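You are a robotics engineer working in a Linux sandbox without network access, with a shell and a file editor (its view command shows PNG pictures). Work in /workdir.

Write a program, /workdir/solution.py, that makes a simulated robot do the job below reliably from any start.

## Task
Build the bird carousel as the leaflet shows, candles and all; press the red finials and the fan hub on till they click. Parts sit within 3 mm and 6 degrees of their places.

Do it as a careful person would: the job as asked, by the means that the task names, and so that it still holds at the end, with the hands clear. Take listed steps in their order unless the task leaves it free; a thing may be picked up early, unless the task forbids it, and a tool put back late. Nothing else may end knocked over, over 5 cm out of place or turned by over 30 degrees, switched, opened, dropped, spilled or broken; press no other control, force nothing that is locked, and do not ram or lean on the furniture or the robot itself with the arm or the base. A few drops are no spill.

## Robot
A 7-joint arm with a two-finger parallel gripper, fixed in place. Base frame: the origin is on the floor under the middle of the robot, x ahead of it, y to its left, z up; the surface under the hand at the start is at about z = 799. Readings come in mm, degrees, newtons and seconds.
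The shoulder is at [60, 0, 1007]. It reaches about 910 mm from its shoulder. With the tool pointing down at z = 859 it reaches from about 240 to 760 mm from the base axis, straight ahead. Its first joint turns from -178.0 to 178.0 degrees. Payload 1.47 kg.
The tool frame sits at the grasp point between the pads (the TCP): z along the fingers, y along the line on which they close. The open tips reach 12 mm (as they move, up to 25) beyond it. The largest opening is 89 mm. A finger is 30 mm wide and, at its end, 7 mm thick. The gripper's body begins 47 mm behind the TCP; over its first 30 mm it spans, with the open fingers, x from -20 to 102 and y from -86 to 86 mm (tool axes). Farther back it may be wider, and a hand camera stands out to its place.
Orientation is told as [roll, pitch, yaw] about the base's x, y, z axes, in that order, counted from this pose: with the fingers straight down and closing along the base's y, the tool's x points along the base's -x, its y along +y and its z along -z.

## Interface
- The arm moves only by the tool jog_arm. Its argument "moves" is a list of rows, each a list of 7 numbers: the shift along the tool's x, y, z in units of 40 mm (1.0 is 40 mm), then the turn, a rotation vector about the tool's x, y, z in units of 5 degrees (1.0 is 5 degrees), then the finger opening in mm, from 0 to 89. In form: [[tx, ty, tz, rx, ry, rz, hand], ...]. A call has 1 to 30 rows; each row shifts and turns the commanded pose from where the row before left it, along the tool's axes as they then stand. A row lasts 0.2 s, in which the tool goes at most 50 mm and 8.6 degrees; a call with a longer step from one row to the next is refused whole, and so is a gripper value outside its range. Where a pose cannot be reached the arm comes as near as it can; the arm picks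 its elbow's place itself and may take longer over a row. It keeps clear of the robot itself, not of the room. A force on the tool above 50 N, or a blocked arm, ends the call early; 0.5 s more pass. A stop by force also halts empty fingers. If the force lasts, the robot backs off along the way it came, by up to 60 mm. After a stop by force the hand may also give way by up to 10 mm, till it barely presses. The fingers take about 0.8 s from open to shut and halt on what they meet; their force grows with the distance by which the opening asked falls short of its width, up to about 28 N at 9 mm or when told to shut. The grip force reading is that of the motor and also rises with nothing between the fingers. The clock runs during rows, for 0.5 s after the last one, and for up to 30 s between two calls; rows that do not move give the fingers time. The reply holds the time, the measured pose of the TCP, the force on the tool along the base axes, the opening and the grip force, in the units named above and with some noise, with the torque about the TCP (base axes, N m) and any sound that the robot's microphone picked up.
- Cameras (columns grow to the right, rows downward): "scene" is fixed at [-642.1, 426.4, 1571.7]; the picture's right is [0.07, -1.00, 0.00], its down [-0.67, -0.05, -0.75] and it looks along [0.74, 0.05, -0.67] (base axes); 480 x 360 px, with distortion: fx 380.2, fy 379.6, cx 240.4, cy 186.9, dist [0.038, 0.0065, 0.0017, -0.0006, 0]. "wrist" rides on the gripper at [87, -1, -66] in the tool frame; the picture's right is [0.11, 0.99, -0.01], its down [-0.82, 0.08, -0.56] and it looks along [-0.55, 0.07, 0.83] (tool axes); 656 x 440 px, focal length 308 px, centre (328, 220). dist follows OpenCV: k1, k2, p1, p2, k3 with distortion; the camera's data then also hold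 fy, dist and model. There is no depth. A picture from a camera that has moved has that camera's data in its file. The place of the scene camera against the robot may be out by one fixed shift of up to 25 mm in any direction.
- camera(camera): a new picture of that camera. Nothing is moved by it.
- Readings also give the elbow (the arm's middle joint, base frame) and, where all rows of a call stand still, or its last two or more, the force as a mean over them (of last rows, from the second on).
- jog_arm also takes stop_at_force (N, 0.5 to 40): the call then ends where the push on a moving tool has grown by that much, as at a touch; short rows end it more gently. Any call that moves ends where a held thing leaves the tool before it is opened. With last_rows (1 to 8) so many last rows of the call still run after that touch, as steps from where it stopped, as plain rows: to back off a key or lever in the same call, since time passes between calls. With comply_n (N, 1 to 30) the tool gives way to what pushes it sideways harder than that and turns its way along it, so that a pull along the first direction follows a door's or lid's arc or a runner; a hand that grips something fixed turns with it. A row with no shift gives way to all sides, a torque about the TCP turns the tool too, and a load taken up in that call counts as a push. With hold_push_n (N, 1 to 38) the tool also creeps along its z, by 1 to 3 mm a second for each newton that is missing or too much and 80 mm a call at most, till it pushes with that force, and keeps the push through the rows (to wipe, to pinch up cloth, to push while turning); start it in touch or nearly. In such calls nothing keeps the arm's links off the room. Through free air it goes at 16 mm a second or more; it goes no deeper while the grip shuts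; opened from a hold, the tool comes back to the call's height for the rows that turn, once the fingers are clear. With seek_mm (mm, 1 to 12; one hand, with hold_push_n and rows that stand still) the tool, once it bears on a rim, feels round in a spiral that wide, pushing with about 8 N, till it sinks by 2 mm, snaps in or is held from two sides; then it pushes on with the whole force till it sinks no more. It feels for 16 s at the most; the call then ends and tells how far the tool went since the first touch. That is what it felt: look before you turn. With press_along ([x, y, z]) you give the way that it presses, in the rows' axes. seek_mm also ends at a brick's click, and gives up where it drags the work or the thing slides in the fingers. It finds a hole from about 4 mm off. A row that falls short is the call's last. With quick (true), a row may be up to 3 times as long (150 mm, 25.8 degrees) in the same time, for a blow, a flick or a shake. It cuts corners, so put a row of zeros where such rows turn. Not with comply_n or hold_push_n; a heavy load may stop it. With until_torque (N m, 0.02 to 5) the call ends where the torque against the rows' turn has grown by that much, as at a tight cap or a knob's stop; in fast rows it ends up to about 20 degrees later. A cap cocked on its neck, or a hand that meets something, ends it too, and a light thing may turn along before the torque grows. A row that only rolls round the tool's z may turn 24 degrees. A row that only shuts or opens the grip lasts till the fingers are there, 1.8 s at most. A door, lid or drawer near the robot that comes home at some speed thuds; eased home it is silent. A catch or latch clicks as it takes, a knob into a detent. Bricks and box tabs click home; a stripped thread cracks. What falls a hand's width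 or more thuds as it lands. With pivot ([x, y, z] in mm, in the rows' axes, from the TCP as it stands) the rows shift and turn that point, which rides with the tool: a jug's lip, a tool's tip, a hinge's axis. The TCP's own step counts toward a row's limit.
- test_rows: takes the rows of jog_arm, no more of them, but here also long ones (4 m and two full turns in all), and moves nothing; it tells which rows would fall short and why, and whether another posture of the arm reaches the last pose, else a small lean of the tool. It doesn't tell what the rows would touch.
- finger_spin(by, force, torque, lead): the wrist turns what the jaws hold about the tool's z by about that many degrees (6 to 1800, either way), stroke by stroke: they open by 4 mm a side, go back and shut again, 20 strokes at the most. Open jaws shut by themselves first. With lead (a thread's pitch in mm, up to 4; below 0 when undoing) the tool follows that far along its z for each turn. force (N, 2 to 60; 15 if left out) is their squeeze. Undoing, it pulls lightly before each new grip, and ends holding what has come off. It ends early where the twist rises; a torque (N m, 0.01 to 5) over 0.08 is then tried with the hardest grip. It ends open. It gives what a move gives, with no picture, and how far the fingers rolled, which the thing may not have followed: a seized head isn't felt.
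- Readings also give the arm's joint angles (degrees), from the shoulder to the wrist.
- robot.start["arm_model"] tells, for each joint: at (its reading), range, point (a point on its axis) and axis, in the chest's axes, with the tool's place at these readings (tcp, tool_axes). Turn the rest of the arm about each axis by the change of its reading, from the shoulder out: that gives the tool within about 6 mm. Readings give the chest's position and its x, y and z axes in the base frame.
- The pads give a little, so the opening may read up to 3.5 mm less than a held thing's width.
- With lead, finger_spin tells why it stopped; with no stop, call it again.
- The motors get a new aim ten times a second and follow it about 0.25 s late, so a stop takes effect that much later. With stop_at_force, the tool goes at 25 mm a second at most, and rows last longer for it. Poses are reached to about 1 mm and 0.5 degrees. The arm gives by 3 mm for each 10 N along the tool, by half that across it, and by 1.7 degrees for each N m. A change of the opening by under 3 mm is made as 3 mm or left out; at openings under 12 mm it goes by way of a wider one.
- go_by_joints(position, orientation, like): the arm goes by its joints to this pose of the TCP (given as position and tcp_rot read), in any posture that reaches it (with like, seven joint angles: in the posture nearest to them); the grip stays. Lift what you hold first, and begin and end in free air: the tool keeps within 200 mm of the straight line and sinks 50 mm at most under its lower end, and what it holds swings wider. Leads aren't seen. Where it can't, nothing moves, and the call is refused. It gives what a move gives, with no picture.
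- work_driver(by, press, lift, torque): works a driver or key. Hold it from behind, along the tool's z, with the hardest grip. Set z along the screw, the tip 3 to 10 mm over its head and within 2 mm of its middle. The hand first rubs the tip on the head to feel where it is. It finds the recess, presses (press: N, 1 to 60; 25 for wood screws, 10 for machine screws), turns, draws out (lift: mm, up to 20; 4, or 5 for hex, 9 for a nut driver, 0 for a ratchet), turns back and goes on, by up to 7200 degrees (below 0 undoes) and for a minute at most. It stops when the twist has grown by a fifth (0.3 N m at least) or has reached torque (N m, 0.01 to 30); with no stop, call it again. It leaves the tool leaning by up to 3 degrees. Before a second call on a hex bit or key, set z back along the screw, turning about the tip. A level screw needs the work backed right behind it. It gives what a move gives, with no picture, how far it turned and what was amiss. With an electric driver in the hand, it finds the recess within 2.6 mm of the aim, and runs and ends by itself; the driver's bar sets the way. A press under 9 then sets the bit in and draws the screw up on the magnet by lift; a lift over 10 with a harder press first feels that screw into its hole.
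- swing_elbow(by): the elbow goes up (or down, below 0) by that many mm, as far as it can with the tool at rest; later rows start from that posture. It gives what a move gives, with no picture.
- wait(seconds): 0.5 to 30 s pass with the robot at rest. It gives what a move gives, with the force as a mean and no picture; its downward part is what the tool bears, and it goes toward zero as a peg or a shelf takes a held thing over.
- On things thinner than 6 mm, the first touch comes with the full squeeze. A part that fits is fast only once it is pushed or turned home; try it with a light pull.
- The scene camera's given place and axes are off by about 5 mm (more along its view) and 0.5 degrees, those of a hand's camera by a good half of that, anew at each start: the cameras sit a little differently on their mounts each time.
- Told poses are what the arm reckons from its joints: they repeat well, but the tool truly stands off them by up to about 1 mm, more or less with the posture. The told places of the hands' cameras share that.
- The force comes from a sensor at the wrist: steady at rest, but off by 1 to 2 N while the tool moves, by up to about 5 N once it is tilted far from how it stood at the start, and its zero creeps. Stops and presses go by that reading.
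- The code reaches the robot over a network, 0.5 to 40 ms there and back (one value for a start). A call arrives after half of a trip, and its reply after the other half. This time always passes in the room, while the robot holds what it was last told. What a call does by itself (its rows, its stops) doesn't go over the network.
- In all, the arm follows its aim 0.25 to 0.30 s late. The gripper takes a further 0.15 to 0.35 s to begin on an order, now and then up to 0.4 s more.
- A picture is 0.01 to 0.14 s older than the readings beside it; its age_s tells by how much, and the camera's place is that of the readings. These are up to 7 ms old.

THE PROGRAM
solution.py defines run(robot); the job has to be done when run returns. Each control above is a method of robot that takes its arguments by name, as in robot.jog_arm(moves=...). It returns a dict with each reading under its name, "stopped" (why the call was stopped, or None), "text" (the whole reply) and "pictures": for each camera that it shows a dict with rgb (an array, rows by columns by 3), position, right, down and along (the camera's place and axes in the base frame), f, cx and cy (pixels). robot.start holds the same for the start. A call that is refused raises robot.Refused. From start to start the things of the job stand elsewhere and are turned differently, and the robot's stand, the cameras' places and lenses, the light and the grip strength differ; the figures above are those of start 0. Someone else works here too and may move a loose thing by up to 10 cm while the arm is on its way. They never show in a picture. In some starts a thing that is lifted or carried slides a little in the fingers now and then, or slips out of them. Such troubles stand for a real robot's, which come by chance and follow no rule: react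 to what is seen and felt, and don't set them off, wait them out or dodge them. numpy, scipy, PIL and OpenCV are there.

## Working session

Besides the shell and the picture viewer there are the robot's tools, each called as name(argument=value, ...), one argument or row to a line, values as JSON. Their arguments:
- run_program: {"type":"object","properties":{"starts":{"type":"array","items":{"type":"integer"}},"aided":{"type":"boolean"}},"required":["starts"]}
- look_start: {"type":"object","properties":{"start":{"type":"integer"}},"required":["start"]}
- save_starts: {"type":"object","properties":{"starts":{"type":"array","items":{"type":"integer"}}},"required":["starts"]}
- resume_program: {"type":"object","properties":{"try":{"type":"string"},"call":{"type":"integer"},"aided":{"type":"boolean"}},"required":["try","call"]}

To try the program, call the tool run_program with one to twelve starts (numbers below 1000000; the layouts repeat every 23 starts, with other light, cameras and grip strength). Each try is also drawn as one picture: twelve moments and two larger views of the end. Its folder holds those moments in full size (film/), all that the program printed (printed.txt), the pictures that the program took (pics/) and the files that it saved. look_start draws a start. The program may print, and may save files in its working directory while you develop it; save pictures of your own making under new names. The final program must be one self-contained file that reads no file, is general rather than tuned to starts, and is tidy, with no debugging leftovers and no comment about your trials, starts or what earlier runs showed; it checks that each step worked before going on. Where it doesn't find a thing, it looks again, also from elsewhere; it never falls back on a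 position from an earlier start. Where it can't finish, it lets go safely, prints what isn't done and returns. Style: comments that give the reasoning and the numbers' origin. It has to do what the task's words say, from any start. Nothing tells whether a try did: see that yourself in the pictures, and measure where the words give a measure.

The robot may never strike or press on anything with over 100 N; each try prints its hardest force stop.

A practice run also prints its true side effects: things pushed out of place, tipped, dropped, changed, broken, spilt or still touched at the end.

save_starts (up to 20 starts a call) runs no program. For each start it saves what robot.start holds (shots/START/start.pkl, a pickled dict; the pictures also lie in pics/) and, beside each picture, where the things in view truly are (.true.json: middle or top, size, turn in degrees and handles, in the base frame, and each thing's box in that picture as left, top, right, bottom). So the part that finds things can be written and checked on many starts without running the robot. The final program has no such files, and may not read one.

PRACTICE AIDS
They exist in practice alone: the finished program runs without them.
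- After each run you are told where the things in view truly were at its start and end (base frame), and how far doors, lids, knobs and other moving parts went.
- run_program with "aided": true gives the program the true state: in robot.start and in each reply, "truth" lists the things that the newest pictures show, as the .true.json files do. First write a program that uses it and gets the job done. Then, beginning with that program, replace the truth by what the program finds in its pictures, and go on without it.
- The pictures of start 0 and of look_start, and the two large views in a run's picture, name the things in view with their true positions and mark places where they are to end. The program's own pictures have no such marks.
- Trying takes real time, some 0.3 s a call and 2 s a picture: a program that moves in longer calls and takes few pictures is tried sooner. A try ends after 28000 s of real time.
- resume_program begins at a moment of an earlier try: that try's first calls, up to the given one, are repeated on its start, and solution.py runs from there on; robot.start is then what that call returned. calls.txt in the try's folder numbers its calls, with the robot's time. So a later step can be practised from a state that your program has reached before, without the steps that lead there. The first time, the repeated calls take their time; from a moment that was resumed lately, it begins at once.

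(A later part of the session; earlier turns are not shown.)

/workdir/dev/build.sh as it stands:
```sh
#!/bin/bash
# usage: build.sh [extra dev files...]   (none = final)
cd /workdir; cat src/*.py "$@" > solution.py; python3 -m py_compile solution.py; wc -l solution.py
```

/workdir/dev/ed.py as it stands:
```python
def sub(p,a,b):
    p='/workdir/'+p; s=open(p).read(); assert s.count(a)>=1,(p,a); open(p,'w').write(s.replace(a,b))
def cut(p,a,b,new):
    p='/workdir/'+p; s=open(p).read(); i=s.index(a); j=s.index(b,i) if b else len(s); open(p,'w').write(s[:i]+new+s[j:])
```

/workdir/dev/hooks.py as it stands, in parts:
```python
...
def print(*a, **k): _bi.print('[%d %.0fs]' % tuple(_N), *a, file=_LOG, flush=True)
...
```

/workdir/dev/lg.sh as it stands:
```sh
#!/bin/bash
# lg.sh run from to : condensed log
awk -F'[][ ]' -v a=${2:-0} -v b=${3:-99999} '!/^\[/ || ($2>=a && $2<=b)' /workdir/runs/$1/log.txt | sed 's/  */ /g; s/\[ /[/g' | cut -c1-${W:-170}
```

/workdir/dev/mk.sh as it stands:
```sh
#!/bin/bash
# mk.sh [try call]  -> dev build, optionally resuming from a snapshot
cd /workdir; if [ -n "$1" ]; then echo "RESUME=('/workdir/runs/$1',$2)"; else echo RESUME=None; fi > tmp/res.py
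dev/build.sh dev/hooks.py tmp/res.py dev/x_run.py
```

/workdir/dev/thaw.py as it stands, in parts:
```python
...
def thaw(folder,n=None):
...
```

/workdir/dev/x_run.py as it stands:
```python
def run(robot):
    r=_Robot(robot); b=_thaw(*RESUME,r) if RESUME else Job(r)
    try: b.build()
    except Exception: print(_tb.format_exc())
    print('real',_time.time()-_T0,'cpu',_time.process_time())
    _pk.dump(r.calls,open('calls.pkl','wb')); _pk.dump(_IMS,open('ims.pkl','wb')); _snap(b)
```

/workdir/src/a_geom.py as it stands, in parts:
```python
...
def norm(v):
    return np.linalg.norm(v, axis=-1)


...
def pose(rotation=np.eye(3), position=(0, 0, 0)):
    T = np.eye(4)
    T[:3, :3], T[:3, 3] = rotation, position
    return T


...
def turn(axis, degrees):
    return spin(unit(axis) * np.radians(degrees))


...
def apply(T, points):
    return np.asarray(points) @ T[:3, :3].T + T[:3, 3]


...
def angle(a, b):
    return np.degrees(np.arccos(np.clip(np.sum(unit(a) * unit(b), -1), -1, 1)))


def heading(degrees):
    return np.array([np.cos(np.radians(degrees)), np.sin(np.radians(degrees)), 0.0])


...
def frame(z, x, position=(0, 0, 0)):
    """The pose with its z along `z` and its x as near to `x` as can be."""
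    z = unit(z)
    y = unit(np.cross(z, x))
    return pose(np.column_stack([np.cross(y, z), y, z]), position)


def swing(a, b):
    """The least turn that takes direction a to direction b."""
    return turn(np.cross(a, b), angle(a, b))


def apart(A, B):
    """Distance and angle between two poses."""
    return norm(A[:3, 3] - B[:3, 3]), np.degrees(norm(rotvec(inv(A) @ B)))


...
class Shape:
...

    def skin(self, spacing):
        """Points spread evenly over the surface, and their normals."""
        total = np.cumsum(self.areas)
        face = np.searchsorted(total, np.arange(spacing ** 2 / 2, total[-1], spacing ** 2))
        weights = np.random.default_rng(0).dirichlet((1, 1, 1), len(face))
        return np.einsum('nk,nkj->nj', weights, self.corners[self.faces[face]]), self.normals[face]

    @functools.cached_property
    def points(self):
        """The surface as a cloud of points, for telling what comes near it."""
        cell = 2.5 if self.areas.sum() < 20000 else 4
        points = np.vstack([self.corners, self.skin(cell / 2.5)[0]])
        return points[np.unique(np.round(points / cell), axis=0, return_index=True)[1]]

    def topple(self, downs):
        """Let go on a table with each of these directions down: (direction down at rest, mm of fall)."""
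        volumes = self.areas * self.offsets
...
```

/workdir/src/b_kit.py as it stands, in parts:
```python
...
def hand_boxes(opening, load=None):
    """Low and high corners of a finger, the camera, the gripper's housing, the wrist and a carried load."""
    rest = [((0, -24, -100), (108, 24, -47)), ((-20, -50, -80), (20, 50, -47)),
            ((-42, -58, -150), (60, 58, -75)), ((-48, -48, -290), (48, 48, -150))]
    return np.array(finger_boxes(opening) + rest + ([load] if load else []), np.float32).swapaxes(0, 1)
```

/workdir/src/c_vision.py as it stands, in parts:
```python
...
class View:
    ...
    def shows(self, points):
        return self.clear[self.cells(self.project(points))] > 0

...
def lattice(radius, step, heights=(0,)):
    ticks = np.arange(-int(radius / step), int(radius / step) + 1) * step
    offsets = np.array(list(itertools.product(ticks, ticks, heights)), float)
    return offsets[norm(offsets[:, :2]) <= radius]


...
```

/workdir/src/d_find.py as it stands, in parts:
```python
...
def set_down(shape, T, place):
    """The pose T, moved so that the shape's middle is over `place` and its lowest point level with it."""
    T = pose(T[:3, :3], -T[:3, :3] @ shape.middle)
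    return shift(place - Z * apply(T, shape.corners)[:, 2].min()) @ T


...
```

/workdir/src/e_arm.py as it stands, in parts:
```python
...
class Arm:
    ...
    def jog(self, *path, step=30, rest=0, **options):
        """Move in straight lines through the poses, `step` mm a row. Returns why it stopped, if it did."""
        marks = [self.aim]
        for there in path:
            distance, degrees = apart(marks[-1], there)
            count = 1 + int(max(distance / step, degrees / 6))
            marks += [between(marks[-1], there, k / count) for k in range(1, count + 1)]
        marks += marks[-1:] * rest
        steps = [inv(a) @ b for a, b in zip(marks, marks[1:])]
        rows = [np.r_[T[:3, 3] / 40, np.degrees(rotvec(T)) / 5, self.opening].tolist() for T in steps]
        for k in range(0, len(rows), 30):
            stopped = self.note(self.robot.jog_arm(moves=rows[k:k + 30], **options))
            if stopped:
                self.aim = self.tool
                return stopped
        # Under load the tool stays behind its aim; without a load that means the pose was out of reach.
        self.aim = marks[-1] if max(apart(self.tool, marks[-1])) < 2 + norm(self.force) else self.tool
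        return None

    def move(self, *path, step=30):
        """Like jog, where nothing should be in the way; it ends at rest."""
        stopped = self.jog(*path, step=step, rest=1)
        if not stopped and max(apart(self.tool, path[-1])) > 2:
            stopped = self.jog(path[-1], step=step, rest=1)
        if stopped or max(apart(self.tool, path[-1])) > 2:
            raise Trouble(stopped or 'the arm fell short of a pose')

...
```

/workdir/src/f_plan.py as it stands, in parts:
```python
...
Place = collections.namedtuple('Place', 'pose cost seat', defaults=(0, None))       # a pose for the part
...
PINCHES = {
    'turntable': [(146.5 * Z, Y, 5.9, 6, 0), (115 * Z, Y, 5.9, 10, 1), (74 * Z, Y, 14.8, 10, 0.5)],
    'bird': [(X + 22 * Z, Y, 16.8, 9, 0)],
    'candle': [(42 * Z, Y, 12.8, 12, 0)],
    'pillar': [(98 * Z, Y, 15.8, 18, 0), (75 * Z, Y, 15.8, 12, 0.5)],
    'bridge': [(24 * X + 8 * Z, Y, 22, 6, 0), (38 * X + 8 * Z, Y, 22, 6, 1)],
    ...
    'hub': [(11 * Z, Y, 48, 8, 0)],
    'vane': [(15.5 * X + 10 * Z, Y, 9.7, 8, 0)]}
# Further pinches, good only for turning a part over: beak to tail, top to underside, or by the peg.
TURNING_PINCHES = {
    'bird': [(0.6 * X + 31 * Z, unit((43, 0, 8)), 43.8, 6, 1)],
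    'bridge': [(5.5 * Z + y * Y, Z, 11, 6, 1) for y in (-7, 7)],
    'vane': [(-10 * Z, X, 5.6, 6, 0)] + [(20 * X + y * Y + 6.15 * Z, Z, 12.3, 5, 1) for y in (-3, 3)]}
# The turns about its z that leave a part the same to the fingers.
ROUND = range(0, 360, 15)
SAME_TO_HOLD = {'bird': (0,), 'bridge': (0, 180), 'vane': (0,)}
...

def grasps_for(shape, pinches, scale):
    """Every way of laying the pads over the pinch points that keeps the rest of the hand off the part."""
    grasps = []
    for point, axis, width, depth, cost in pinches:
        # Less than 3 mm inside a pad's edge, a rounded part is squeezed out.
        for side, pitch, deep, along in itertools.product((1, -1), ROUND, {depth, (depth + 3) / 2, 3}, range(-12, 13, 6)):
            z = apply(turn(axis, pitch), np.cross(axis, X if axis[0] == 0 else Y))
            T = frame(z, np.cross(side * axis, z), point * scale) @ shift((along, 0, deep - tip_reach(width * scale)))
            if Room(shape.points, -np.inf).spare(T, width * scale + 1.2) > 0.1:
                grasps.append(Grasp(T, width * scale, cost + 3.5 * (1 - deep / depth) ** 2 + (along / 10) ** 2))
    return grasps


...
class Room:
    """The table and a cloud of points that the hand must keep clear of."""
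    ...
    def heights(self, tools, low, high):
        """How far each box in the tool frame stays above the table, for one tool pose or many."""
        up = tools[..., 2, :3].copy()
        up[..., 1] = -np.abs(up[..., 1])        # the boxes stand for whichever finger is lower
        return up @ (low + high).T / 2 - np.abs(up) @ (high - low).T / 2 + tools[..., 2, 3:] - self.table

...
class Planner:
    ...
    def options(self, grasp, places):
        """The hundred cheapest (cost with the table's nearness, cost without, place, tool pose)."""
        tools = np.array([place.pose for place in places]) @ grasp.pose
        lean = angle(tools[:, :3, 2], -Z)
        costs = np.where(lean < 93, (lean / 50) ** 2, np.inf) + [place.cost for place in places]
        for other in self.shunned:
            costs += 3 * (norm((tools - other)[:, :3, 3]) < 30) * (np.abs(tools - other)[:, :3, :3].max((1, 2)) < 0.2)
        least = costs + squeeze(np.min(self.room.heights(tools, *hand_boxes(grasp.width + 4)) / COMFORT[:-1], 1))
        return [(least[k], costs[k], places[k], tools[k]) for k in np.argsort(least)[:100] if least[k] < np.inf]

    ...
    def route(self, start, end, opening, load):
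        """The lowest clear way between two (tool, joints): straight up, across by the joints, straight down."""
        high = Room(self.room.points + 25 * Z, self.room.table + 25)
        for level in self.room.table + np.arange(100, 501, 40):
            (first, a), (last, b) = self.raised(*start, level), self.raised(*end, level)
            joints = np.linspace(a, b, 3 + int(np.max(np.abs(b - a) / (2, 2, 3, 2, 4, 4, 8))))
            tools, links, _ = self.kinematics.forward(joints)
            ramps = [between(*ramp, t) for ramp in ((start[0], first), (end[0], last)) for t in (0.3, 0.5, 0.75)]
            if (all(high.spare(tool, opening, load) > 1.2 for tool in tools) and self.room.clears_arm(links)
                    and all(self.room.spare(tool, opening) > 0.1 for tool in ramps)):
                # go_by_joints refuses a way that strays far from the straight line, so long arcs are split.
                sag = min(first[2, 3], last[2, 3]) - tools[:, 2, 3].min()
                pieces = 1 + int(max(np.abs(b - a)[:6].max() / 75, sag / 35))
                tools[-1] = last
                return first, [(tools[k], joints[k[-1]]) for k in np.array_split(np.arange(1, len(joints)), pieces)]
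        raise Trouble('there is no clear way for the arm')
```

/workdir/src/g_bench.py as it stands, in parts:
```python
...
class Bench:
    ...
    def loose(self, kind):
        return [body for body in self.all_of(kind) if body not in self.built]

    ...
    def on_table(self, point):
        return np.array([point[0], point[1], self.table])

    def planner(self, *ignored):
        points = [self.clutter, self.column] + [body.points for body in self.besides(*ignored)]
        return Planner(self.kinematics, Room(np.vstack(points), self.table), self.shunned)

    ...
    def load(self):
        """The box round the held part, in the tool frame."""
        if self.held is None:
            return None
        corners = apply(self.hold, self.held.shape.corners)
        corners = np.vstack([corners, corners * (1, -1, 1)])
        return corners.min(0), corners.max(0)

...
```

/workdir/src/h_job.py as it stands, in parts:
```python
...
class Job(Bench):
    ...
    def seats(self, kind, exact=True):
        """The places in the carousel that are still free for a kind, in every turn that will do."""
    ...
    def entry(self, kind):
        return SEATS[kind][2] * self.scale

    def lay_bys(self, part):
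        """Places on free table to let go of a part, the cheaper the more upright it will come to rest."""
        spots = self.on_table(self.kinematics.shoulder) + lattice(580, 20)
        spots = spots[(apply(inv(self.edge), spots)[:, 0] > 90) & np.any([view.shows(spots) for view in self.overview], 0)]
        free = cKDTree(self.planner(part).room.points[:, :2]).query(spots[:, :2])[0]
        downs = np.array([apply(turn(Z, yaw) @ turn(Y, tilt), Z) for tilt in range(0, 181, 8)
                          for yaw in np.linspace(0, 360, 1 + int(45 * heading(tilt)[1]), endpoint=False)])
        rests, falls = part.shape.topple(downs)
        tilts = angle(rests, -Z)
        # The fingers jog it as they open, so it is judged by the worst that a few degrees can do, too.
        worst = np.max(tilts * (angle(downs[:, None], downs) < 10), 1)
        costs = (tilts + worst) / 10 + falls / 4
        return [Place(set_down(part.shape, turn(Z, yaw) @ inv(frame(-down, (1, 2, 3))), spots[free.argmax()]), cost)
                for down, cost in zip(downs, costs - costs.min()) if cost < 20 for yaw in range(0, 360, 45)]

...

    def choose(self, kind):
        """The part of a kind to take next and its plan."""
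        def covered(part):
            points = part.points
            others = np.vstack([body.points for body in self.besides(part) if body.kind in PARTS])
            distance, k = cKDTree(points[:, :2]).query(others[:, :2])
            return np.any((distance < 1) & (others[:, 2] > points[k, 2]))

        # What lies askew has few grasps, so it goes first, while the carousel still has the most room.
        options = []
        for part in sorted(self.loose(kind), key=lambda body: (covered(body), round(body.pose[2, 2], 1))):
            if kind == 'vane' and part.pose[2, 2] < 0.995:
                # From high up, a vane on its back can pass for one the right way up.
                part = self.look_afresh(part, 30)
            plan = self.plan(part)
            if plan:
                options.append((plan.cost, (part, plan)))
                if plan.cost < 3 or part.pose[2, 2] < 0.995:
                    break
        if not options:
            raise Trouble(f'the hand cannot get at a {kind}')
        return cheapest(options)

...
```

```bash
cd /workdir && cat > dev/calls.py <<'E'
import pickle,sys,numpy as np
np.set_printoptions(suppress=True,precision=1,linewidth=200)
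C=pickle.load(open('/workdir/runs/%s/calls.pkl'%sys.argv[1],'rb'))
for n,name,k,d in C:
    if int(sys.argv[2])<=n<=int(sys.argv[3]) and name!='camera':
        m=np.array(k.get('moves',[[0]*7])); s='%d %s r%d %s pos%s rot%s J%s F%s g%s %s %s'%(n,name[:3],len(m),m.sum(0)[:6]*[40,40,40,5,5,5] if 'moves' in k else np.round(k['like']),d.get('position'),d.get('tcp_rot'),np.round(d.get('joint angles')),d.get('ft_force'),d.get('finger_gap'),d.get('heard',''),str(d.get('stopped') or '')[:60])
        print(' '.join(s.split()))
E
python3 dev/calls.py 019_start3 424 446
```

```text
424 jog r9 [ -0.2 -0.6 -238.8 0.1 0. 0.1] pos[536.4, 95.7, 1136.7] rot[-0.1, 0.0, -143.8] J[ 8. 4. 4. 85. -0. 92. -25.] F[0.6, 0.0, -0.6] g69.2
425 go_ r1 [ -2. -47. 0. 143. -4. 55. 10.] pos[414.8, -23.4, 1104.3] rot[-1.4, 28.8, 168.7] J[ -2. -47. 0. 143. -4. 55. 10.] F[0.7, -0.1, -0.5] g69.2
426 jog r1 [ 0. -0. 0. 0. 0. -0.] pos[415.2, -22.5, 1104.5] rot[-1.3, 28.8, 168.7] J[ -2. -47. 0. 143. -4. 55. 10.] F[0.6, -0.1, -0.7] g88.9
427 jog r2 [-0.1 0.4 -0.4 0.1 0. -0.2] pos[414.7, -23.5, 1105.5] rot[-1.3, 28.8, 169.2] J[ -2. -47. -0. 143. -4. 55. 10.] F[0.5, 0.0, -0.7] g88.9
429 jog r6 [ -23.1 -150.9 -9.3 12. -0.5 -21.9] pos[389.7, 129.9, 1104.6] rot[-1.3, 28.6, -165.9] J[ 14. -48. 7. 143. 4. 55. 3.] F[0.8, -0.2, -0.8] g88.9
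431 jog r6 [ -23.1 -150.9 -9.3 12. -0.5 -21.9] pos[303.9, 256.7, 1105.4] rot[-1.1, 28.9, -140.7] J[ 30. -49. 13. 143. 12. 56. -3.] F[0.7, -0.4, -0.5] g88.9
433 jog r6 [ -23.1 -150.9 -9.3 12. -0.5 -21.9] pos[171.1, 336.5, 1104.7] rot[-1.2, 28.7, -115.9] J[ 45. -51. 19. 143. 20. 58. -9.] F[0.8, -0.3, -0.5] g88.9
434 jog r2 [ 0. 0. -0. 0. 0. -0.] pos[171.6, 336.2, 1104.7] rot[-1.3, 28.7, -116.0] J[ 45. -51. 19. 143. 20. 58. -9.] F[0.9, -0.4, -0.4] g88.9
435 jog r3 [ 14.2 -2.1 -29.5 0. -0.1 -0.1] pos[169.5, 335.4, 1138.3] rot[-1.3, 28.7, -116.0] J[ 45. -50. 18. 137. 19. 63. -9.] F[0.6, -0.4, -0.7] g88.9
436 jog r2 [ 0. 0. 0. -0. 0. 0.] pos[169.4, 335.5, 1138.1] rot[-1.3, 28.7, -116.0] J[ 45. -50. 18. 137. 19. 63. -9.] F[0.6, -0.2, -0.5] g88.9
437 jog r2 [-1.1 -1.7 -1.2 -0. 0. 0. ] pos[167.1, 334.4, 1137.8] rot[-1.3, 28.7, -116.0] J[ 45. -50. 18. 137. 19. 63. -8.] F[0.7, -0.1, -0.6] g88.9
438 jog r2 [ 0. 0. 0. -0. 0. 0.] pos[167.1, 334.4, 1137.9] rot[-1.3, 28.7, -116.0] J[ 45. -50. 18. 137. 19. 63. -8.] F[0.5, -0.1, -0.7] g88.9
439 jog r2 [-1.8 -1.6 -0.7 -0. 0. 0. ] pos[164.6, 332.9, 1138.1] rot[-1.3, 28.7, -116.0] J[ 45. -51. 18. 137. 19. 64. -8.] F[0.7, -0.3, -0.6] g88.9
440 jog r2 [ 0. 0. 0. -0. 0. 0.] pos[164.8, 333.0, 1138.1] rot[-1.3, 28.7, -116.0] J[ 45. -51. 18. 137. 19. 64. -8.] F[0.6, -0.2, -0.7] g88.9
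441 jog r2 [-1.9 -1.5 -1.2 -0. 0. 0. ] pos[163.2, 332.0, 1138.0] rot[-1.3, 28.7, -116.0] J[ 45. -51. 18. 137. 19. 64. -8.] F[0.8, -0.1, -0.7] g88.9
442 go_ r1 [ -2. -47. 0. 143. -4. 55. 10.] pos[415.1, -22.5, 1105.4] rot[-1.4, 28.8, 169.0] J[ -2. -47. 0. 143. -4. 55. 10.] F[0.7, 0.1, -0.6] g88.9
443 jog r1 [ 0. 0. -0. -0. 0. 0.] pos[415.1, -22.5, 1105.3] rot[-1.4, 28.8, 169.0] J[ -2. -47. 0. 143. -4. 55. 10.] F[0.6, -0.1, -0.7] g88.9
444 jog r2 [-0.4 0.4 0.4 -0.1 0. 0.1] pos[414.7, -23.9, 1104.0] rot[-1.4, 28.8, 168.5] J[ -2. -47. 0. 144. -4. 55. 10.] F[0.7, -0.1, -0.7] g88.9
446 jog r6 [ -23.1 -150.9 -9.3 12. -0.5 -21.9] pos[390.9, 129.7, 1103.8] rot[-1.3, 28.9, -166.3] J[ 14. -48. 7. 144. 4. 55. 4.] F[0.8, 0.0, -0.5] g88.9
```

```bash
cd /workdir && cat > tmp/e.py <<'E'
exec(open('/workdir/dev/ed.py').read())
sub('src/e_arm.py','''            stopped = self.jog(path[-1], step=step, rest=1)
        if stopped or max(apart(self.tool, path[-1])) > 2:''','''            self.aim = self.tool
            stopped = self.jog(path[-1], step=step, rest=1)
        if stopped or max(apart(self.tool, path[-1])) > 3:''')
sub('src/f_plan.py','''        high = Room(self.room.points + 25 * Z, self.room.table + 25)
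''','''        high = Room(self.room.points + 25 * Z, self.room.table + 25)
        load = load or ((-15, -opening / 2, -47), (15, opening / 2, 25))    # nothing may pass between the fingers
''')
E
python3 tmp/e.py; dev/mk.sh 015_start3 342
```

```text
1913 solution.py
```

resume_program(
  try="015_start3",
  call=342,
  aided=true,
)

```text
start 3: the program ran to its end; ended at 1615 s after 831 calls; force stops 0; side effects: carousel vane0 is still touched; picture: runs/020_start3/film.png
truly, at the start (base frame, mm): carousel turntable middle [521.0, 258.0, 894.0], turned 28.0 degrees; little blue bird middle [391.0, 440.0, 828.0], turned 158.0 degrees; little blue bird middle [582.0, -1.0, 828.0], turned -20.0 degrees; turned pillar middle [601.0, 207.0, 881.0], turned 98.0 degrees; turned pillar middle [636.0, 169.0, 881.0], turned -34.0 degrees; bridge bar middle [424.0, 148.0, 813.0], turned -92.0 degrees; fan vane middle [229.0, 264.0, 814.0], turned -64.0 degrees; fan vane middle [140.0, 536.0, 830.0], turned 130.0 degrees; fan vane middle [200.0, 585.0, 830.0], turned 130.0 degrees; fan vane middle [158.0, 392.0, 830.0], turned -50.0 degrees; fan vane middle [218.0, 441.0, 830.0], turned -51.0 degrees; fan vane middle [278.0, 491.0, 830.0], turned -50.0 degrees; little red candle middle [563.0, 173.0, 842.0], turned 108.0 degrees; little red candle middle [598.0, 134.0, 842.0], turned 40.0 degrees; little red candle middle [632.0, 96.0, 842.0], turned 134.0 degrees; little red candle middle [671.0, 131.0, 842.0], turned 18.0 degrees
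truly, at the end (base frame, mm): carousel turntable middle [342.0, 318.0, 909.0], turned 140.0 degrees; little blue bird middle [362.0, 342.0, 874.0], turned 140.0 degrees; little blue bird middle [322.0, 293.0, 874.0], turned -42.0 degrees; turned pillar middle [291.0, 364.0, 896.0], turned -40.0 degrees; turned pillar middle [394.0, 272.0, 896.0], turned -5.0 degrees; bridge bar middle [342.0, 318.0, 948.0], turned -42.0 degrees; fan vane middle [437.0, 163.0, 859.0], turned 14.0 degrees; fan vane middle [384.0, 279.0, 997.0], turned -43.0 degrees; fan vane middle [355.0, 373.0, 997.0], turned 77.0 degrees; fan vane middle [397.0, 335.0, 997.0], turned 17.0 degrees; fan vane middle [287.0, 301.0, 997.0], turned -163.0 degrees; fan vane middle [329.0, 262.0, 997.0], turned -103.0 degrees; little red candle middle [272.0, 308.0, 858.0], turned -10.0 degrees; little red candle middle [345.0, 389.0, 858.0], turned 0.0 degrees; little red candle middle [340.0, 246.0, 858.0], turned -31.0 degrees; red finial middle [291.0, 364.0, 967.0], turned 176.0 degrees
```

```bash
cd /workdir && W=190 dev/lg.sh 020_start3 420 | grep -v "refit\|confirm\|Looking again\|SNAP" | head -70
```

```text
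[441 614s] search hub r600 1.3s ['0.88 [495. 162. 817.] t0', '0.24 [-188. 387. 817.] t0']
[441 614s] PLAN 0.3s seat grasp [0. 0. 26.3] z[0. 0. -1.] yaw 180.0 w 51.6 costs 0.0 0.2 0.0 lean 0 0 open 18 [20. 10. 0. 128. -0. 41. -34.] [48. -10. 0. 121. 0. 68. 92.]
[449 628s] took hub gap 51.7 width 51.6 off [0.2 -0.37 0.32]
[460 643s] lower hub 0 [0. 0.] before [0.07 0.11 16.52] after [0.41 0.74 1.42] entry 13.2 False
[461 643s] push [0.2 -0.3 -0.1] [0.1 -0.4 6. ] 2
[462 644s] push [0. 1. -0.4] [0.1 -0.8 8.8] 2
[463 645s] TEXT jog_arm heard: snap
[463 645s] push [0.3 0.1 -1.4] [0. -1.1 10.4] 3
[464 646s] short 0.12373000786021748 True
[467 650s] seated hub [0.03 -0.98 -0.01] [0.2 -0.02 -4.07]
[480 662s] search vane r30 1.8s ['0.78 [229. 264. 814.] t37']
[480 662s] PLAN none 0.2s
[480 662s] PLAN none 0.3s
[480 662s] PLAN 0.2s seat grasp [16.66 0. 30.32] z[0. 0. -1.] yaw 180.0 w 10.4 costs 0.3 0.0 0.1 lean 0 0 open 18 [78. -0. 0. 137. -0. 44. -51.] [51. -5. 0. 112. -0. 72. 153.]
[489 678s] took vane gap 10.6 width 10.4 off [0.59 0.49 1.08]
[500 693s] lower vane 0 [0. 0.] before [0.15 -0.31 17.22] after [0.35 -0.11 0.62] entry 14.3 False
[501 694s] short 0.8167759391345726 True
[504 698s] seated vane [0.51 0.15 0.18] [-0.65 2.82 0.06]
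[517 710s] search vane r30 1.8s ['0.76 [229. 264. 814.] t37']
[517 710s] PLAN none 0.2s
[517 710s] PLAN none 0.3s
[517 710s] PLAN 0.2s seat grasp [16.66 0. 30.32] z[0. 0. -1.] yaw 180.0 w 10.4 costs 0.3 0.0 0.0 lean 0 0 open 18 [73. 10. 0. 123. -0. 47. -56.] [53. -10. 0. 118. 0. 72. 96.]
[526 726s] took vane gap 10.6 width 10.4 off [0.86 -0.15 0.45]
[538 743s] lower vane 0 [0. 0.] before [-0.22 -0.17 16.72] after [0.28 0.13 0.22] entry 14.3 False
[539 744s] short 1.1668728911733979 True
[542 747s] seated vane [0.32 -0.27 0.08] [0.75 2.45 0.02]
[550 756s] search vane r30 1.3s ['0.75 [229. 264. 815.] t37']
[550 756s] PLAN none 0.2s
[550 756s] PLAN 0.9s ASIDE grasp [20.81 -28.41 6.61] z[0.5 0.87 0. ] yaw 150.0 w 13.2 costs 3.0 3.9 1.7 lean 53 46 open 5 [94. -9. 0. 161. -66. 61. 51.] [1. -0. 0. 147. 69. 50. 127.]
[559 771s] took vane gap 14.1 width 13.2 off [-0.41 -0.49 0.1 ]
[568 783s] REFUSED go_by_joints it found no way there; nothing moved
[589 814s] search vane r60 3.0s ['0.81 [435. 164. 819.] t79']
[601 830s] search vane r30 1.8s ['0.82 [435. 164. 819.] t79']
[601 830s] PLAN none 0.0s
[601 830s] PLAN 0.7s ASIDE grasp [21.49 -24.37 6.61] z[0. 1. 0.] yaw 0.0 w 13.2 costs 1.1 0.3 2.5 lean 14 50 open 18 [20. -7. 0. 150. 22. 31. -19.] [-1. 19. 0. 123. 41. 76. -37.]
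[609 845s] took vane gap 14.1 width 13.2 off [0.12 -0.4 1.05]
[634 874s] search vane r60 1.8s ['0.79 [433. 169. 819.] t80']
[646 887s] search vane r30 1.7s ['0.80 [433. 169. 819.] t79']
[646 887s] PLAN none 0.0s
[646 887s] PLAN 0.7s ASIDE grasp [21.49 -24.37 6.61] z[0. 1. 0.] yaw 0.0 w 13.2 costs 1.1 0.4 2.5 lean 13 50 open 18 [22. -7. 0. 151. 21. 29. -11.] [-1. 19. 0. 123. 41. 76. -37.]
[654 902s] took vane gap 14.1 width 13.2 off [0.66 -0.83 0.24]
[679 932s] search vane r60 1.8s ['0.87 [437. 164. 814.] t36']
[691 945s] search vane r30 1.7s ['0.79 [437. 164. 814.] t36']
[691 945s] PLAN none 0.2s
[691 945s] PLAN 0.8s ASIDE grasp [20.81 -28.41 6.61] z[0.5 0.87 0. ] yaw 150.0 w 13.2 costs 3.0 5.2 1.7 lean 54 46 open 5 [-1. 0. 0. 152. 83. 52. 117.] [1. -0. 0. 147. 69. 50. 127.]
[699 962s] took vane gap 14.1 width 13.2 off [0.92 0.24 0.46]
[724 993s] search vane r60 3.0s ['0.67 [430. 162. 819.] t79']
[736 1009s] search vane r30 1.7s ['0.66 [430. 162. 819.] t79']
[736 1009s] PLAN none 0.0s
[736 1009s] PLAN 0.6s ASIDE grasp [21.49 -24.37 6.61] z[0. 1. 0.] yaw 180.0 w 13.2 costs 1.1 0.3 2.5 lean 13 50 open 18 [16. -2. 0. 142. 19. 44. 121.] [-1. 19. 0. 123. 41. 76. 143.]
[744 1027s] took vane gap 14.1 width 13.2 off [-0.12 0.2 0.33]
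[769 1056s] search vane r60 2.3s ['0.80 [432. 170. 819.] t78']
[781 1072s] search vane r30 1.7s ['0.78 [433. 169. 819.] t79']
[781 1072s] PLAN none 0.0s
[781 1072s] PLAN 0.7s ASIDE grasp [21.49 -24.37 6.61] z[0. 1. 0.] yaw 0.0 w 13.2 costs 1.1 0.3 2.5 lean 14 50 open 18 [22. -8. 0. 151. 22. 29. -13.] [-1. 19. 0. 123. 41. 76. -37.]
[789 1087s] took vane gap 14.1 width 13.2 off [-0.83 0.24 -0.16]
[814 1116s] search vane r60 1.8s ['0.77 [441. 171. 819.] t81']
[826 1129s] search vane r30 1.7s ['0.76 [441. 171. 819.] t78']
[826 1129s] PLAN none 0.0s
[826 1129s] PLAN 0.6s ASIDE grasp [21.49 -24.37 6.61] z[0. 1. 0.] yaw 0.0 w 13.2 costs 1.1 1.4 2.5 lean 14 50 open 18 [26. -7. 0. 153. 4. 20. 50.] [-1. 19. 0. 123. 41. 76. -37.]
[835 1147s] took vane gap 14.1 width 13.2 off [0.67 0.34 -0.79]
[859 1178s] search vane r60 1.9s ['0.76 [440. 170. 819.] t78']
[871 1188s] search vane r30 1.7s ['0.69 [440. 170. 819.] t79']
[871 1188s] PLAN none 0.0s
[871 1188s] PLAN 0.7s ASIDE grasp [21.49 -24.37 6.61] z[0. 1. 0.] yaw 0.0 w 13.2 costs 1.1 1.5 2.5 lean 13 50 open 18 [26. -7. 0. 153. 3. 21. 52.] [-1. 19. 0. 123. 41. 76. -37.]
[879 1205s] took vane gap 14.1 width 13.2 off [-0.09 0.26 0.97]
[905 1239s] search vane r60 1.9s ['0.88 [438. 162. 813.] t36']
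[917 1252s] search vane r30 1.8s ['0.80 [438. 162. 814.] t37']
[917 1252s] PLAN none 0.2s
[917 1252s] PLAN none 0.3s
```

View /workdir/runs/020_start3/film.png

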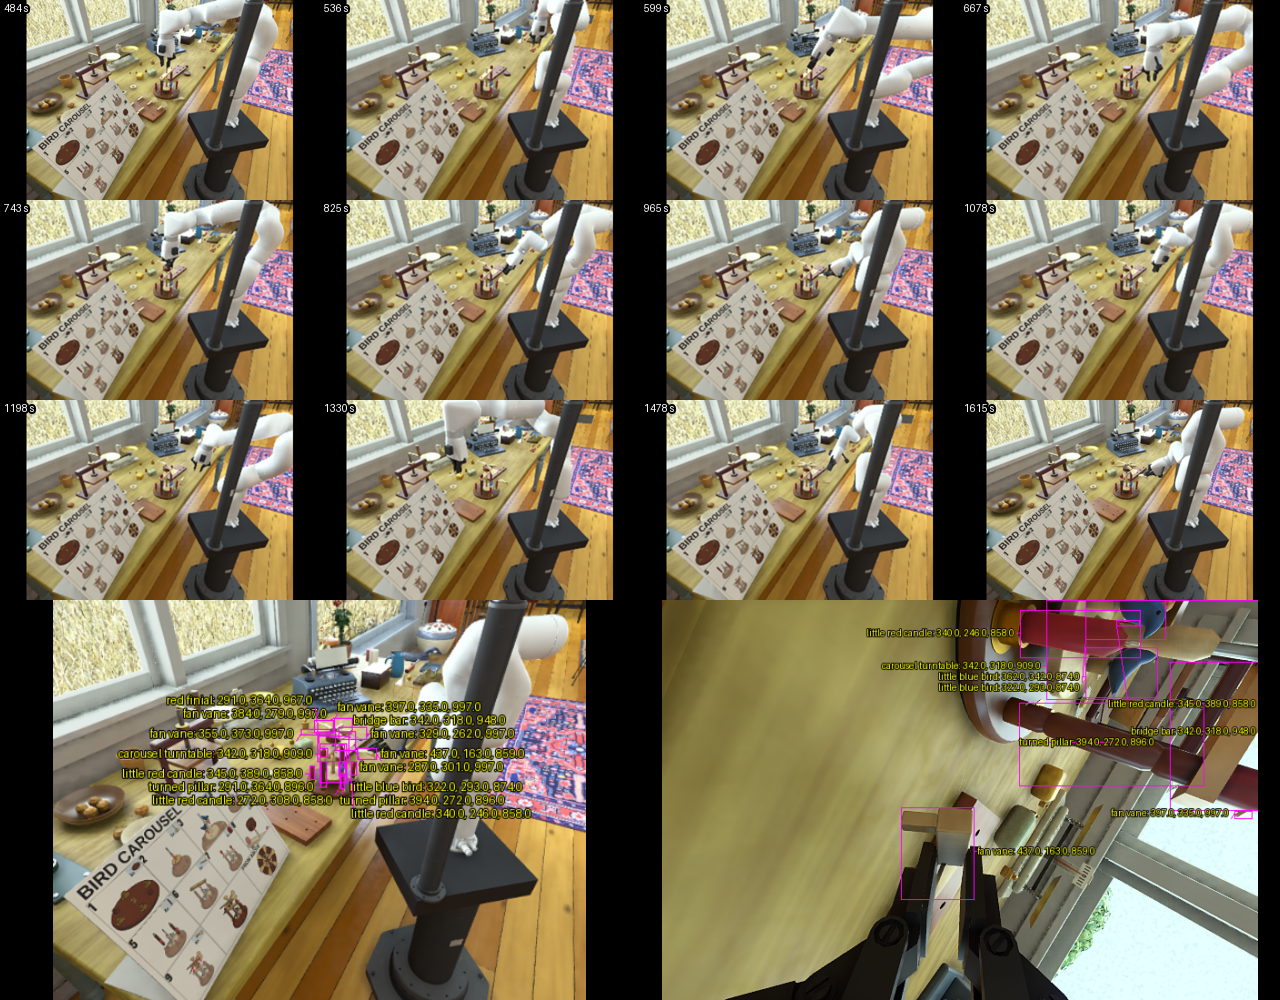

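```bash
cd /workdir && W=150 dev/lg.sh 020_start3 917 | grep "lower\|short\|seated\|TROUBLE" | head -20; ls runs/020_start3/snap* | tr '\n' ' ' | sed 's/runs.020_start3.//g'; cat > tmp/t3.py <<'E'
exec(open('/workdir/dev/thaw.py').read())
b=thaw('020_start3',679); part=min(b.loose('vane'),key=lambda p:p.pose[2,2]); P=b.planner(part)
print(part.pose,b.table,part.points[:,2].min())
G=grasps_for(part.shape,PINCHES['vane'],b.scale); print(len(G))
for g in G:
    T=part.pose@g.pose
    if angle(T[:3,2],-Z)<60 and g.pose[1,1]>0: print(g.pose[:3,3],g.pose[:3,2],'%.1f'%g.cost,P.room.heights(T,*hand_boxes(g.width+5))[:4],len(P.options(g,b.seats('vane'))))
E
python3 tmp/t3.py
```

```text
[940 1288s] lower vane 0 [0. 0.] before [-0.32 -0.09 16.75] after [0.49 0.38 0.78] entry 14.3 False
[941 1289s] short 0.7504762118009012 True
[944 1292s] seated vane [0.46 0.02 0.13] [-0.04 2.6 -0.21]
[979 1346s] lower vane 0 [0. 0.] before [0.09 -0.07 18.36] after [0.29 -0.17 0.16] entry 14.3 False
[980 1346s] short 1.3629834048414295 False
[983 1350s] seated vane [0.54 0.22 0.19] [-0.61 2.6 -0.11]
[1020 1404s] lower vane 0 [0. 0.] before [0.12 -0.09 17.18] after [0.29 0.19 0.58] entry 14.3 False
[1021 1404s] short 0.7769818948929696 True
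[1024 1408s] seated vane [0.45 -0.09 0.1 ] [1.62 2.42 0.25]
[1038 1427s] TROUBLE the hand cannot get at a vane
[1149 1577s] TROUBLE the hand cannot get at a vane
snap1024.pkl snap1038.pkl snap1062.pkl snap1085.pkl snap1111.pkl snap1134.pkl snap1149.pkl snap1173.pkl snap342.pkl snap370.pkl snap405.pkl snap414.pkl snap441.pkl snap467.pkl snap504.pkl snap542.pkl snap561.pkl snap589.pkl snap611.pkl snap634.pkl snap656.pkl snap679.pkl snap701.pkl snap724.pkl snap746.pkl snap769.pkl snap791.pkl snap814.pkl snap837.pkl snap859.pkl snap881.pkl snap905.pkl snap944.pkl snap983.pkl [[  0.95  -0.3    0.03 399.19]
 [  0.22   0.78   0.59 153.95]
 [ -0.2   -0.55   0.81 820.49]
 [  0.     0.     0.     1.  ]] 807.5420094238291 806.6576157917373
408
[16.66  0.   27.82] [ 0.  0. -1.] 0.0 [ 0.5   8.97 22.   25.84] 4
[10.66  0.   27.82] [ 0.  0. -1.] 0.4 [ 1.7  10.18 23.2  27.04] 4
[ 4.66  0.   27.82] [ 0.  0. -1.] 1.4 [ 2.91 11.38 24.4  28.24] 4
[16.66  0.   32.82] [ 0.  0. -1.] 1.4 [ 4.55 13.02 26.05 29.89] 4
[10.66  0.   32.82] [ 0.  0. -1.] 1.7 [ 5.75 14.22 27.25 31.09] 4
[ 4.66  0.   32.82] [ 0.  0. -1.] 2.8 [ 6.96 15.43 28.45 32.29] 4
[16.66  0.   30.32] [ 0.  0. -1.] 0.3 [ 2.52 11.   24.02 27.86] 4
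[10.66  0.   30.32] [ 0.  0. -1.] 0.7 [ 3.73 12.2  25.22 29.07] 4
[ 4.66  0.   30.32] [ 0.  0. -1.] 1.8 [ 4.93 13.4  26.43 30.27] 4
[21.08  0.   27.23] [-0.26  0.   -0.97] 0.0 [-1.89  7.04 16.58 18.18] 4
[15.28  0.   28.79] [-0.26  0.   -0.97] 0.4 [ 0.53  9.46 19.   20.6 ] 4
[ 9.48  0.   30.34] [-0.26  0.   -0.97] 1.4 [ 2.95 11.88 21.42 23.02] 4
[22.37  0.   32.06] [-0.26  0.   -0.97] 1.4 [ 1.76 10.69 20.23 21.83] 4
[16.57  0.   33.62] [-0.26  0.   -0.97] 1.7 [ 4.18 13.11 22.65 24.25] 4
[10.78  0.   35.17] [-0.26  0.   -0.97] 2.8 [ 6.6  15.53 25.07 26.67] 4
[21.72  0.   29.65] [-0.26  0.   -0.97] 0.3 [-0.07  8.87 18.41 20.  ] 4
[15.93  0.   31.2 ] [-0.26  0.   -0.97] 0.7 [ 2.35 11.29 20.83 22.42] 4
[10.13  0.   32.76] [-0.26  0.   -0.97] 1.8 [ 4.77 13.71 23.25 24.84] 4
[20.    0.   28.53] [-0.5   0.   -0.87] 0.4 [-0.    8.61 13.56 12.13] 4
[14.8   0.   31.53] [-0.5   0.   -0.87] 1.4 [ 3.47 12.08 17.03 15.6 ] 4
[22.5   0.   32.86] [-0.5   0.   -0.87] 1.7 [ 3.   11.61 16.57 15.14] 4
[17.3   0.   35.86] [-0.5   0.   -0.87] 2.8 [ 6.47 15.09 20.04 18.61] 4
[21.25  0.   30.69] [-0.5   0.   -0.87] 0.7 [ 1.5  10.11 15.06 13.63] 4
[16.05  0.   33.69] [-0.5   0.   -0.87] 1.8 [ 4.97 13.58 18.53 17.11] 4
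[ 7.88  0.   29.67] [ 0.87  0.   -0.5 ] 1.4 [ 3.58 12.08 16.3  14.38] 4
[ 4.88  0.   24.48] [ 0.87  0.   -0.5 ] 0.4 [-0.02  8.48 12.69 10.78] 4
[ 1.88  0.   19.28] [ 0.87  0.   -0.5 ] 0.0 [-3.63  4.87  9.09  7.17] 4
[-1.12  0.   14.09] [ 0.87  0.   -0.5 ] 0.4 [-7.23  1.27  5.49  3.57] 4
[-4.12  0.    8.89] [ 0.87  0.   -0.5 ] 1.4 [-10.84  -2.34   1.88  -0.04] 4
[ 3.55  0.   32.17] [ 0.87  0.   -0.5 ] 2.8 [ 6.48 14.98 19.19 17.27] 4
[ 0.55  0.   26.98] [ 0.87  0.   -0.5 ] 1.7 [ 2.87 11.37 15.59 13.67] 4
[-2.45  0.   21.78] [ 0.87  0.   -0.5 ] 1.4 [-0.73  7.77 11.98 10.06] 4
[-5.45  0.   16.59] [ 0.87  0.   -0.5 ] 1.7 [-4.34  4.16  8.38  6.46] 4
[-8.45  0.   11.39] [ 0.87  0.   -0.5 ] 2.8 [-7.94  0.56  4.77  2.85] 4
[ 5.71  0.   30.92] [ 0.87  0.   -0.5 ] 1.8 [ 5.03 13.53 17.75 15.83] 4
[ 2.71  0.   25.73] [ 0.87  0.   -0.5 ] 0.7 [ 1.43  9.93 14.14 12.22] 4
[-0.29  0.   20.53] [ 0.87  0.   -0.5 ] 0.3 [-2.18  6.32 10.54  8.62] 4
[-3.29  0.   15.34] [ 0.87  0.   -0.5 ] 0.7 [-5.78  2.72  6.93  5.01] 4
[-6.29  0.   10.14] [ 0.87  0.   -0.5 ] 1.8 [-9.39 -0.89  3.33  1.41] 4
[13.07  0.   31.3 ] [ 0.71  0.   -0.71] 1.4 [ 2.99 11.93 20.87 22.07] 4
[ 8.83  0.   27.06] [ 0.71  0.   -0.71] 0.4 [ 0.41  9.35 18.28 19.49] 4
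[ 4.59  0.   22.82] [ 0.71  0.   -0.71] 0.0 [-2.18  6.76 15.7  16.91] 4
[ 0.35  0.   18.57] [ 0.71  0.   -0.71] 0.4 [-4.76  4.18 13.12 14.32] 4
[-3.9   0.   14.33] [ 0.71  0.   -0.71] 1.4 [-7.34  1.6  10.53 11.74] 4
[ 9.54  0.   34.84] [ 0.71  0.   -0.71] 2.8 [ 6.56 15.5  24.44 25.64] 4
[ 5.3   0.   30.59] [ 0.71  0.   -0.71] 1.7 [ 3.98 12.92 21.86 23.06] 4
[ 1.05  0.   26.35] [ 0.71  0.   -0.71] 1.4 [ 1.4  10.33 19.27 20.48] 4
[-3.19  0.   22.11] [ 0.71  0.   -0.71] 1.7 [-1.19  7.75 16.69 17.89] 4
[-7.43  0.   17.87] [ 0.71  0.   -0.71] 2.8 [-3.77  5.17 14.1  15.31] 4
[11.31  0.   33.07] [ 0.71  0.   -0.71] 1.8 [ 4.78 13.72 22.65 23.86] 4
[ 7.06  0.   28.83] [ 0.71  0.   -0.71] 0.7 [ 2.19 11.13 20.07 21.28] 4
[ 2.82  0.   24.58] [ 0.71  0.   -0.71] 0.3 [-0.39  8.55 17.49 18.69] 4
[-1.42  0.   20.34] [ 0.71  0.   -0.71] 0.7 [-2.97  5.96 14.9  16.11] 4
[-5.67  0.   16.1 ] [ 0.71  0.   -0.71] 1.8 [-5.56  3.38 12.32 13.52] 4
[18.52  0.   31.53] [ 0.5   0.   -0.87] 1.4 [ 2.88 11.47 24.07 27.64] 4
[13.32  0.   28.53] [ 0.5   0.   -0.87] 0.4 [ 1.5  10.08 22.68 26.25] 4
[ 8.12  0.   25.53] [ 0.5   0.   -0.87] 0.0 [ 0.11  8.7  21.3  24.87] 4
[ 2.93  0.   22.53] [ 0.5   0.   -0.87] 0.4 [-1.28  7.31 19.91 23.48] 4
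[-2.27  0.   19.53] [ 0.5   0.   -0.87] 1.4 [-2.66  5.92 18.52 22.1 ] 4
[16.02  0.   35.86] [ 0.5   0.   -0.87] 2.8 [ 6.89 15.48 28.08 31.65] 4
[10.82  0.   32.86] [ 0.5   0.   -0.87] 1.7 [ 5.5  14.09 26.69 30.26] 4
[ 5.62  0.   29.86] [ 0.5   0.   -0.87] 1.4 [ 4.12 12.7  25.3  28.88] 4
[ 0.43  0.   26.86] [ 0.5   0.   -0.87] 1.7 [ 2.73 11.32 23.92 27.49] 4
[-4.77  0.   23.86] [ 0.5   0.   -0.87] 2.8 [ 1.34  9.93 22.53 26.1 ] 4
[17.27  0.   33.69] [ 0.5   0.   -0.87] 1.8 [ 4.89 13.47 26.07 29.64] 4
[12.07  0.   30.69] [ 0.5   0.   -0.87] 0.7 [ 3.5  12.09 24.69 28.26] 4
[ 6.87  0.   27.69] [ 0.5   0.   -0.87] 0.3 [ 2.11 10.7  23.3  26.87] 4
[ 1.68  0.   24.69] [ 0.5   0.   -0.87] 0.7 [ 0.73  9.31 21.91 25.49] 4
[-3.52  0.   21.69] [ 0.5   0.   -0.87] 1.8 [-0.66  7.93 20.53 24.1 ] 4
[12.24  0.   27.23] [ 0.26  0.   -0.97] 0.0 [ 3.08 10.55 25.5  30.51] 4
[ 6.44  0.   25.68] [ 0.26  0.   -0.97] 0.4 [ 2.98 10.45 25.4  30.42] 4
[ 0.65  0.   24.13] [ 0.26  0.   -0.97] 1.4 [ 2.89 10.36 25.31 30.33] 4
[22.54  0.   35.17] [ 0.26  0.   -0.97] 2.8 [ 7.43 14.9  29.86 34.87] 4
[16.74  0.   33.62] [ 0.26  0.   -0.97] 1.7 [ 7.34 14.81 29.76 34.78] 4
[10.95  0.   32.06] [ 0.26  0.   -0.97] 1.4 [ 7.25 14.72 29.67 34.68] 4
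[ 5.15  0.   30.51] [ 0.26  0.   -0.97] 1.7 [ 7.15 14.62 29.57 34.59] 4
[-0.65  0.   28.96] [ 0.26  0.   -0.97] 2.8 [ 7.06 14.53 29.48 34.5 ] 4
[11.59  0.   29.65] [ 0.26  0.   -0.97] 0.3 [ 5.16 12.63 27.58 32.6 ] 4
[ 5.8  0.  28.1] [ 0.26  0.   -0.97] 0.7 [ 5.07 12.54 27.49 32.51] 4
[ 0.    0.   26.54] [ 0.26  0.   -0.97] 1.8 [ 4.97 12.44 27.39 32.41] 4
```

```bash
cd /workdir && cat > tmp/e.py <<'E'
exec(open('/workdir/dev/ed.py').read())
sub('src/f_plan.py',"""    'vane': [(15.5 * X + 10 * Z, Y, 9.7, 8, 0)]}""","""    'vane': [(15.5 * X + 10 * Z, Y, 9.7, 8, 0)] + [
        (np.array([x, y, 6.15]), Z, 12.3, 4, 0.5) for x in (22, 24, 26) for y in (-1.5, 1.5)]}""")
sub('src/f_plan.py',"""'vane': [(-10 * Z, X, 5.6, 6, 0)] + [(20 * X + y * Y + 6.15 * Z, Z, 12.3, 5, 1) for y in (-3, 3)]}""","""'vane': [(-10 * Z, X, 5.6, 6, 0)]}""")
sub('src/f_plan.py',"""        for other in self.shunned:""","""        costs += 3 * tools[:, 2, 1] ** 2 * (places[0].seat is None)     # a loose part may tip on the lower finger
        for other in self.shunned:""")
cut('src/h_job.py','    def lay_bys','    def choose','''    def free_spot(self, part):
        """The place on the table with the most room for a leaning hand."""
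        foot = self.on_table(self.kinematics.shoulder)
        spots = foot + lattice(600, 20)
        spots = spots[(apply(inv(self.edge), spots)[:, 0] > 90) & np.any([view.shows(spots) for view in self.overview], 0)]
        points = self.planner(part).room.points[::5]
        return max(spots, key=lambda spot: np.min(norm((points - spot)[:, :2]) - 0.6 * (points[:, 2] - self.table))
                   - abs(norm(spot - foot) - 470) / 8)

    def lay_bys(self, part):
        """Poses at a free spot to let go of a part in; each costs as much as going on from how it will then lie."""
        spot, alike = self.free_spot(part), SAME_TO_HOLD.get(part.kind, ROUND)
        downs = np.array([apply(turn(Z, yaw) @ turn(Y, tilt), Z) for tilt in range(2, 180, 8)
                          for yaw in np.arange(0, 1 if alike is ROUND else 360 / len(alike), 8 / heading(tilt)[1])])
        ends, falls = part.shape.topple(downs)
        rests = np.argmax(angle(ends[:, None], ends) < 22, 1)

        @functools.cache
        def onward(rest, yaw):
            T = set_down(part.shape, turn(Z, yaw) @ inv(frame(-ends[rest], (1, 2, 3))), spot)
            plan = self.plan_from(part, T, self.seats(part.kind, False))
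            return T, min(plan.cost, 20) if plan else 20 + angle(ends[rest], -Z) / 10

        places = []
        for (down, rest, fall), yaw in itertools.product(zip(downs, rests, falls), range(0, 360, 45)):
            # The fingers jog it as they open, so it is judged by the worst that a few degrees can do.
            cost = fall / 2 + max(onward(other, yaw)[1] for other in set(rests[angle(downs, down) < 12]))
            T = set_down(part.shape, onward(rest, yaw)[0] @ swing(down, ends[rest]), spot)
            places += [Place(T @ turn(Z, same), cost) for same in alike]
        least = min(place.cost for place in places)
        return [Place(place.pose, place.cost - least) for place in places]

    def plan_from(self, part, T, goals, more_pinches=()):
        starts = [Place(T @ turn(Z, yaw)) for yaw in SAME_TO_HOLD.get(part.kind, ROUND)]
        grasps = grasps_for(part.kind, part.shape, self.scale, goals[0].seat is None)
        return self.planner(part).plan(grasps, starts, goals, self.entry(part.kind) + 35)

    def plan(self, part):
        """A plan to bring the part to its place or, if it lies too awkwardly for that, to turn it over."""
        return (self.plan_from(part, part.pose, self.seats(part.kind, False))
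                or self.plan_from(part, part.pose, self.lay_bys(part)))

''')
sub('src/h_job.py','T, goals, more_pinches=()','T, goals')
sub('src/f_plan.py','def grasps_for(shape, pinches, scale):','@functools.cache\ndef grasps_for(kind, shape, scale, turning):')
sub('src/f_plan.py','for point, axis, width, depth, cost in pinches:','for point, axis, width, depth, cost in PINCHES[kind] + TURNING_PINCHES.get(kind, []) * turning:')
E
python3 tmp/e.py; (K=vane timeout 550 python3 dev/t_plan.py 0 1 2 3 4 5 6 7 8 9 10 > tmp/p1.txt 2>&1 &  K=vane timeout 550 python3 dev/t_plan.py 11 12 13 14 15 16 17 18 19 20 21 22 > tmp/p2.txt 2>&1; wait); cat tmp/p1.txt tmp/p2.txt | sed 's/ [01]\.[0-9](0\.[0-9];[0-9],0)/ ./g'
```

```text
0 33s  | van r-37: NONE<31s> r-25: 3.3(0.4;28,15) 3.1(0.3;1,0) 2.5(1.7;15,15) 2.7(1.7;15,15) 2.6(1.7;14,15)
1 3s  | van r-80: 4.7(0.6;12,90) r-35: 2.5(0.3;37,0) . . . .
2 31s  | van r130: 34.1(0.2;20,20)ASIDE[w6 r130 p1]<28s> . . 2.5(1.7;16,15) 2.4(1.7;15,15) 4.0(0.0;0,0)
3 22s  | van r-35: NONE<20s> . . . . .
4 150s  | van r170: 4.5(0.2;40,29)ASIDE[w6 r-123 p-12]<25s> r-36: NONE<42s> r-35: NONE<81s> r-26: 3.5(0.0;29,15) . 2.6(0.0;0,0)
5 3s  | van r-22: 2.0(0.0;25,15) r-10: 0.7(0.3;10,0) . . . .
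6 4s  | van r-80: 9.7(1.1;40,90) r-33: 4.4(1.4;32,15) . 2.3(0.0;0,0) . 2.2(0.3;0,0)
7 55s  | van r-38: 5.8(1.7;39,0) r-36: NONE<52s> . 2.7(1.7;15,15) 2.9(1.7;15,15) 2.9(1.7;15,15)
8 158s  | van r-56: NONE<21s> r-37: 4.2(1.7;38,0) r-34: NONE<69s> r-34: NONE<67s> 2.5(0.3;2,0) 2.5(1.7;15,15)
9 73s  | van r170: 5.9(0.6;40,29)ASIDE[w6 r-123 p-12]<19s> r-37: 4.2(1.4;36,15) r-35: NONE<53s> r9: 1.7(0.3;10,15) 2.6(0.3;1,0) 2.6(0.0;1,0)
11 113s  | van r-38: 4.7(1.4;37,15) r-36: NONE<47s> r-23: NONE<64s> 2.5(1.7;15,15) 2.6(1.7;15,15) 2.7(1.7;15,15)
12 4s  | van r-11: 2.0(0.3;11,0) r5: . . 2.3(0.0;1,0) 2.0(0.0;1,0) 4.0(1.4;15,15)
13 4s  | van . . . 2.6(0.0;1,0) 2.5(0.0;1,0) 2.5(0.0;0,0)
14 3s  | van r-34: 5.2(1.7;37,30) r-27: 1.7(0.3;28,0) 2.4(0.0;3,0) . 2.5(0.3;2,0) 2.3(0.0;0,0)
15 57s  | van r-34: 4.3(1.4;33,15) r16: 1.7(0.3;22,0) r13: NONE<54s> . 2.6(1.7;15,15) 5.3(1.7;15,15)
16 85s  | van r-36: NONE<34s> r-32: NONE<50s> . . . .
17 26s  | van r-39: 4.0(1.4;38,15) r-36: NONE<23s> r-35: 4.6(0.7;38,30) 2.0(0.3;2,0) . 2.1(0.3;0,0)
18 29s  | van r-34: 8.4(1.8;34,15)ASIDE[w10 r-14 p11]<26s> . . . 2.2(0.0;1,0) 2.2(1.7;15,15)
19 47s  | van r-37: 5.2(1.7;38,0) r-37: 3.8(1.7;36,15) r-36: NONE<44s> . 2.7(1.7;15,15) 2.8(1.7;15,15)
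20 27s  | van r-46: NONE<25s> . . 3.1(0.0;2,0) 2.9(0.0;0,0) 2.9(0.0;0,0)
21 29s  | van r-35: NONE<27s> r-34: 7.6(0.7;36,30) . 2.7(0.3;1,0) 2.8(0.3;1,0) 3.1(0.3;1,0)
22 4s  | van . . . 2.7(1.7;14,15) 2.8(1.7;15,15) 3.7(1.8;30,30)
```

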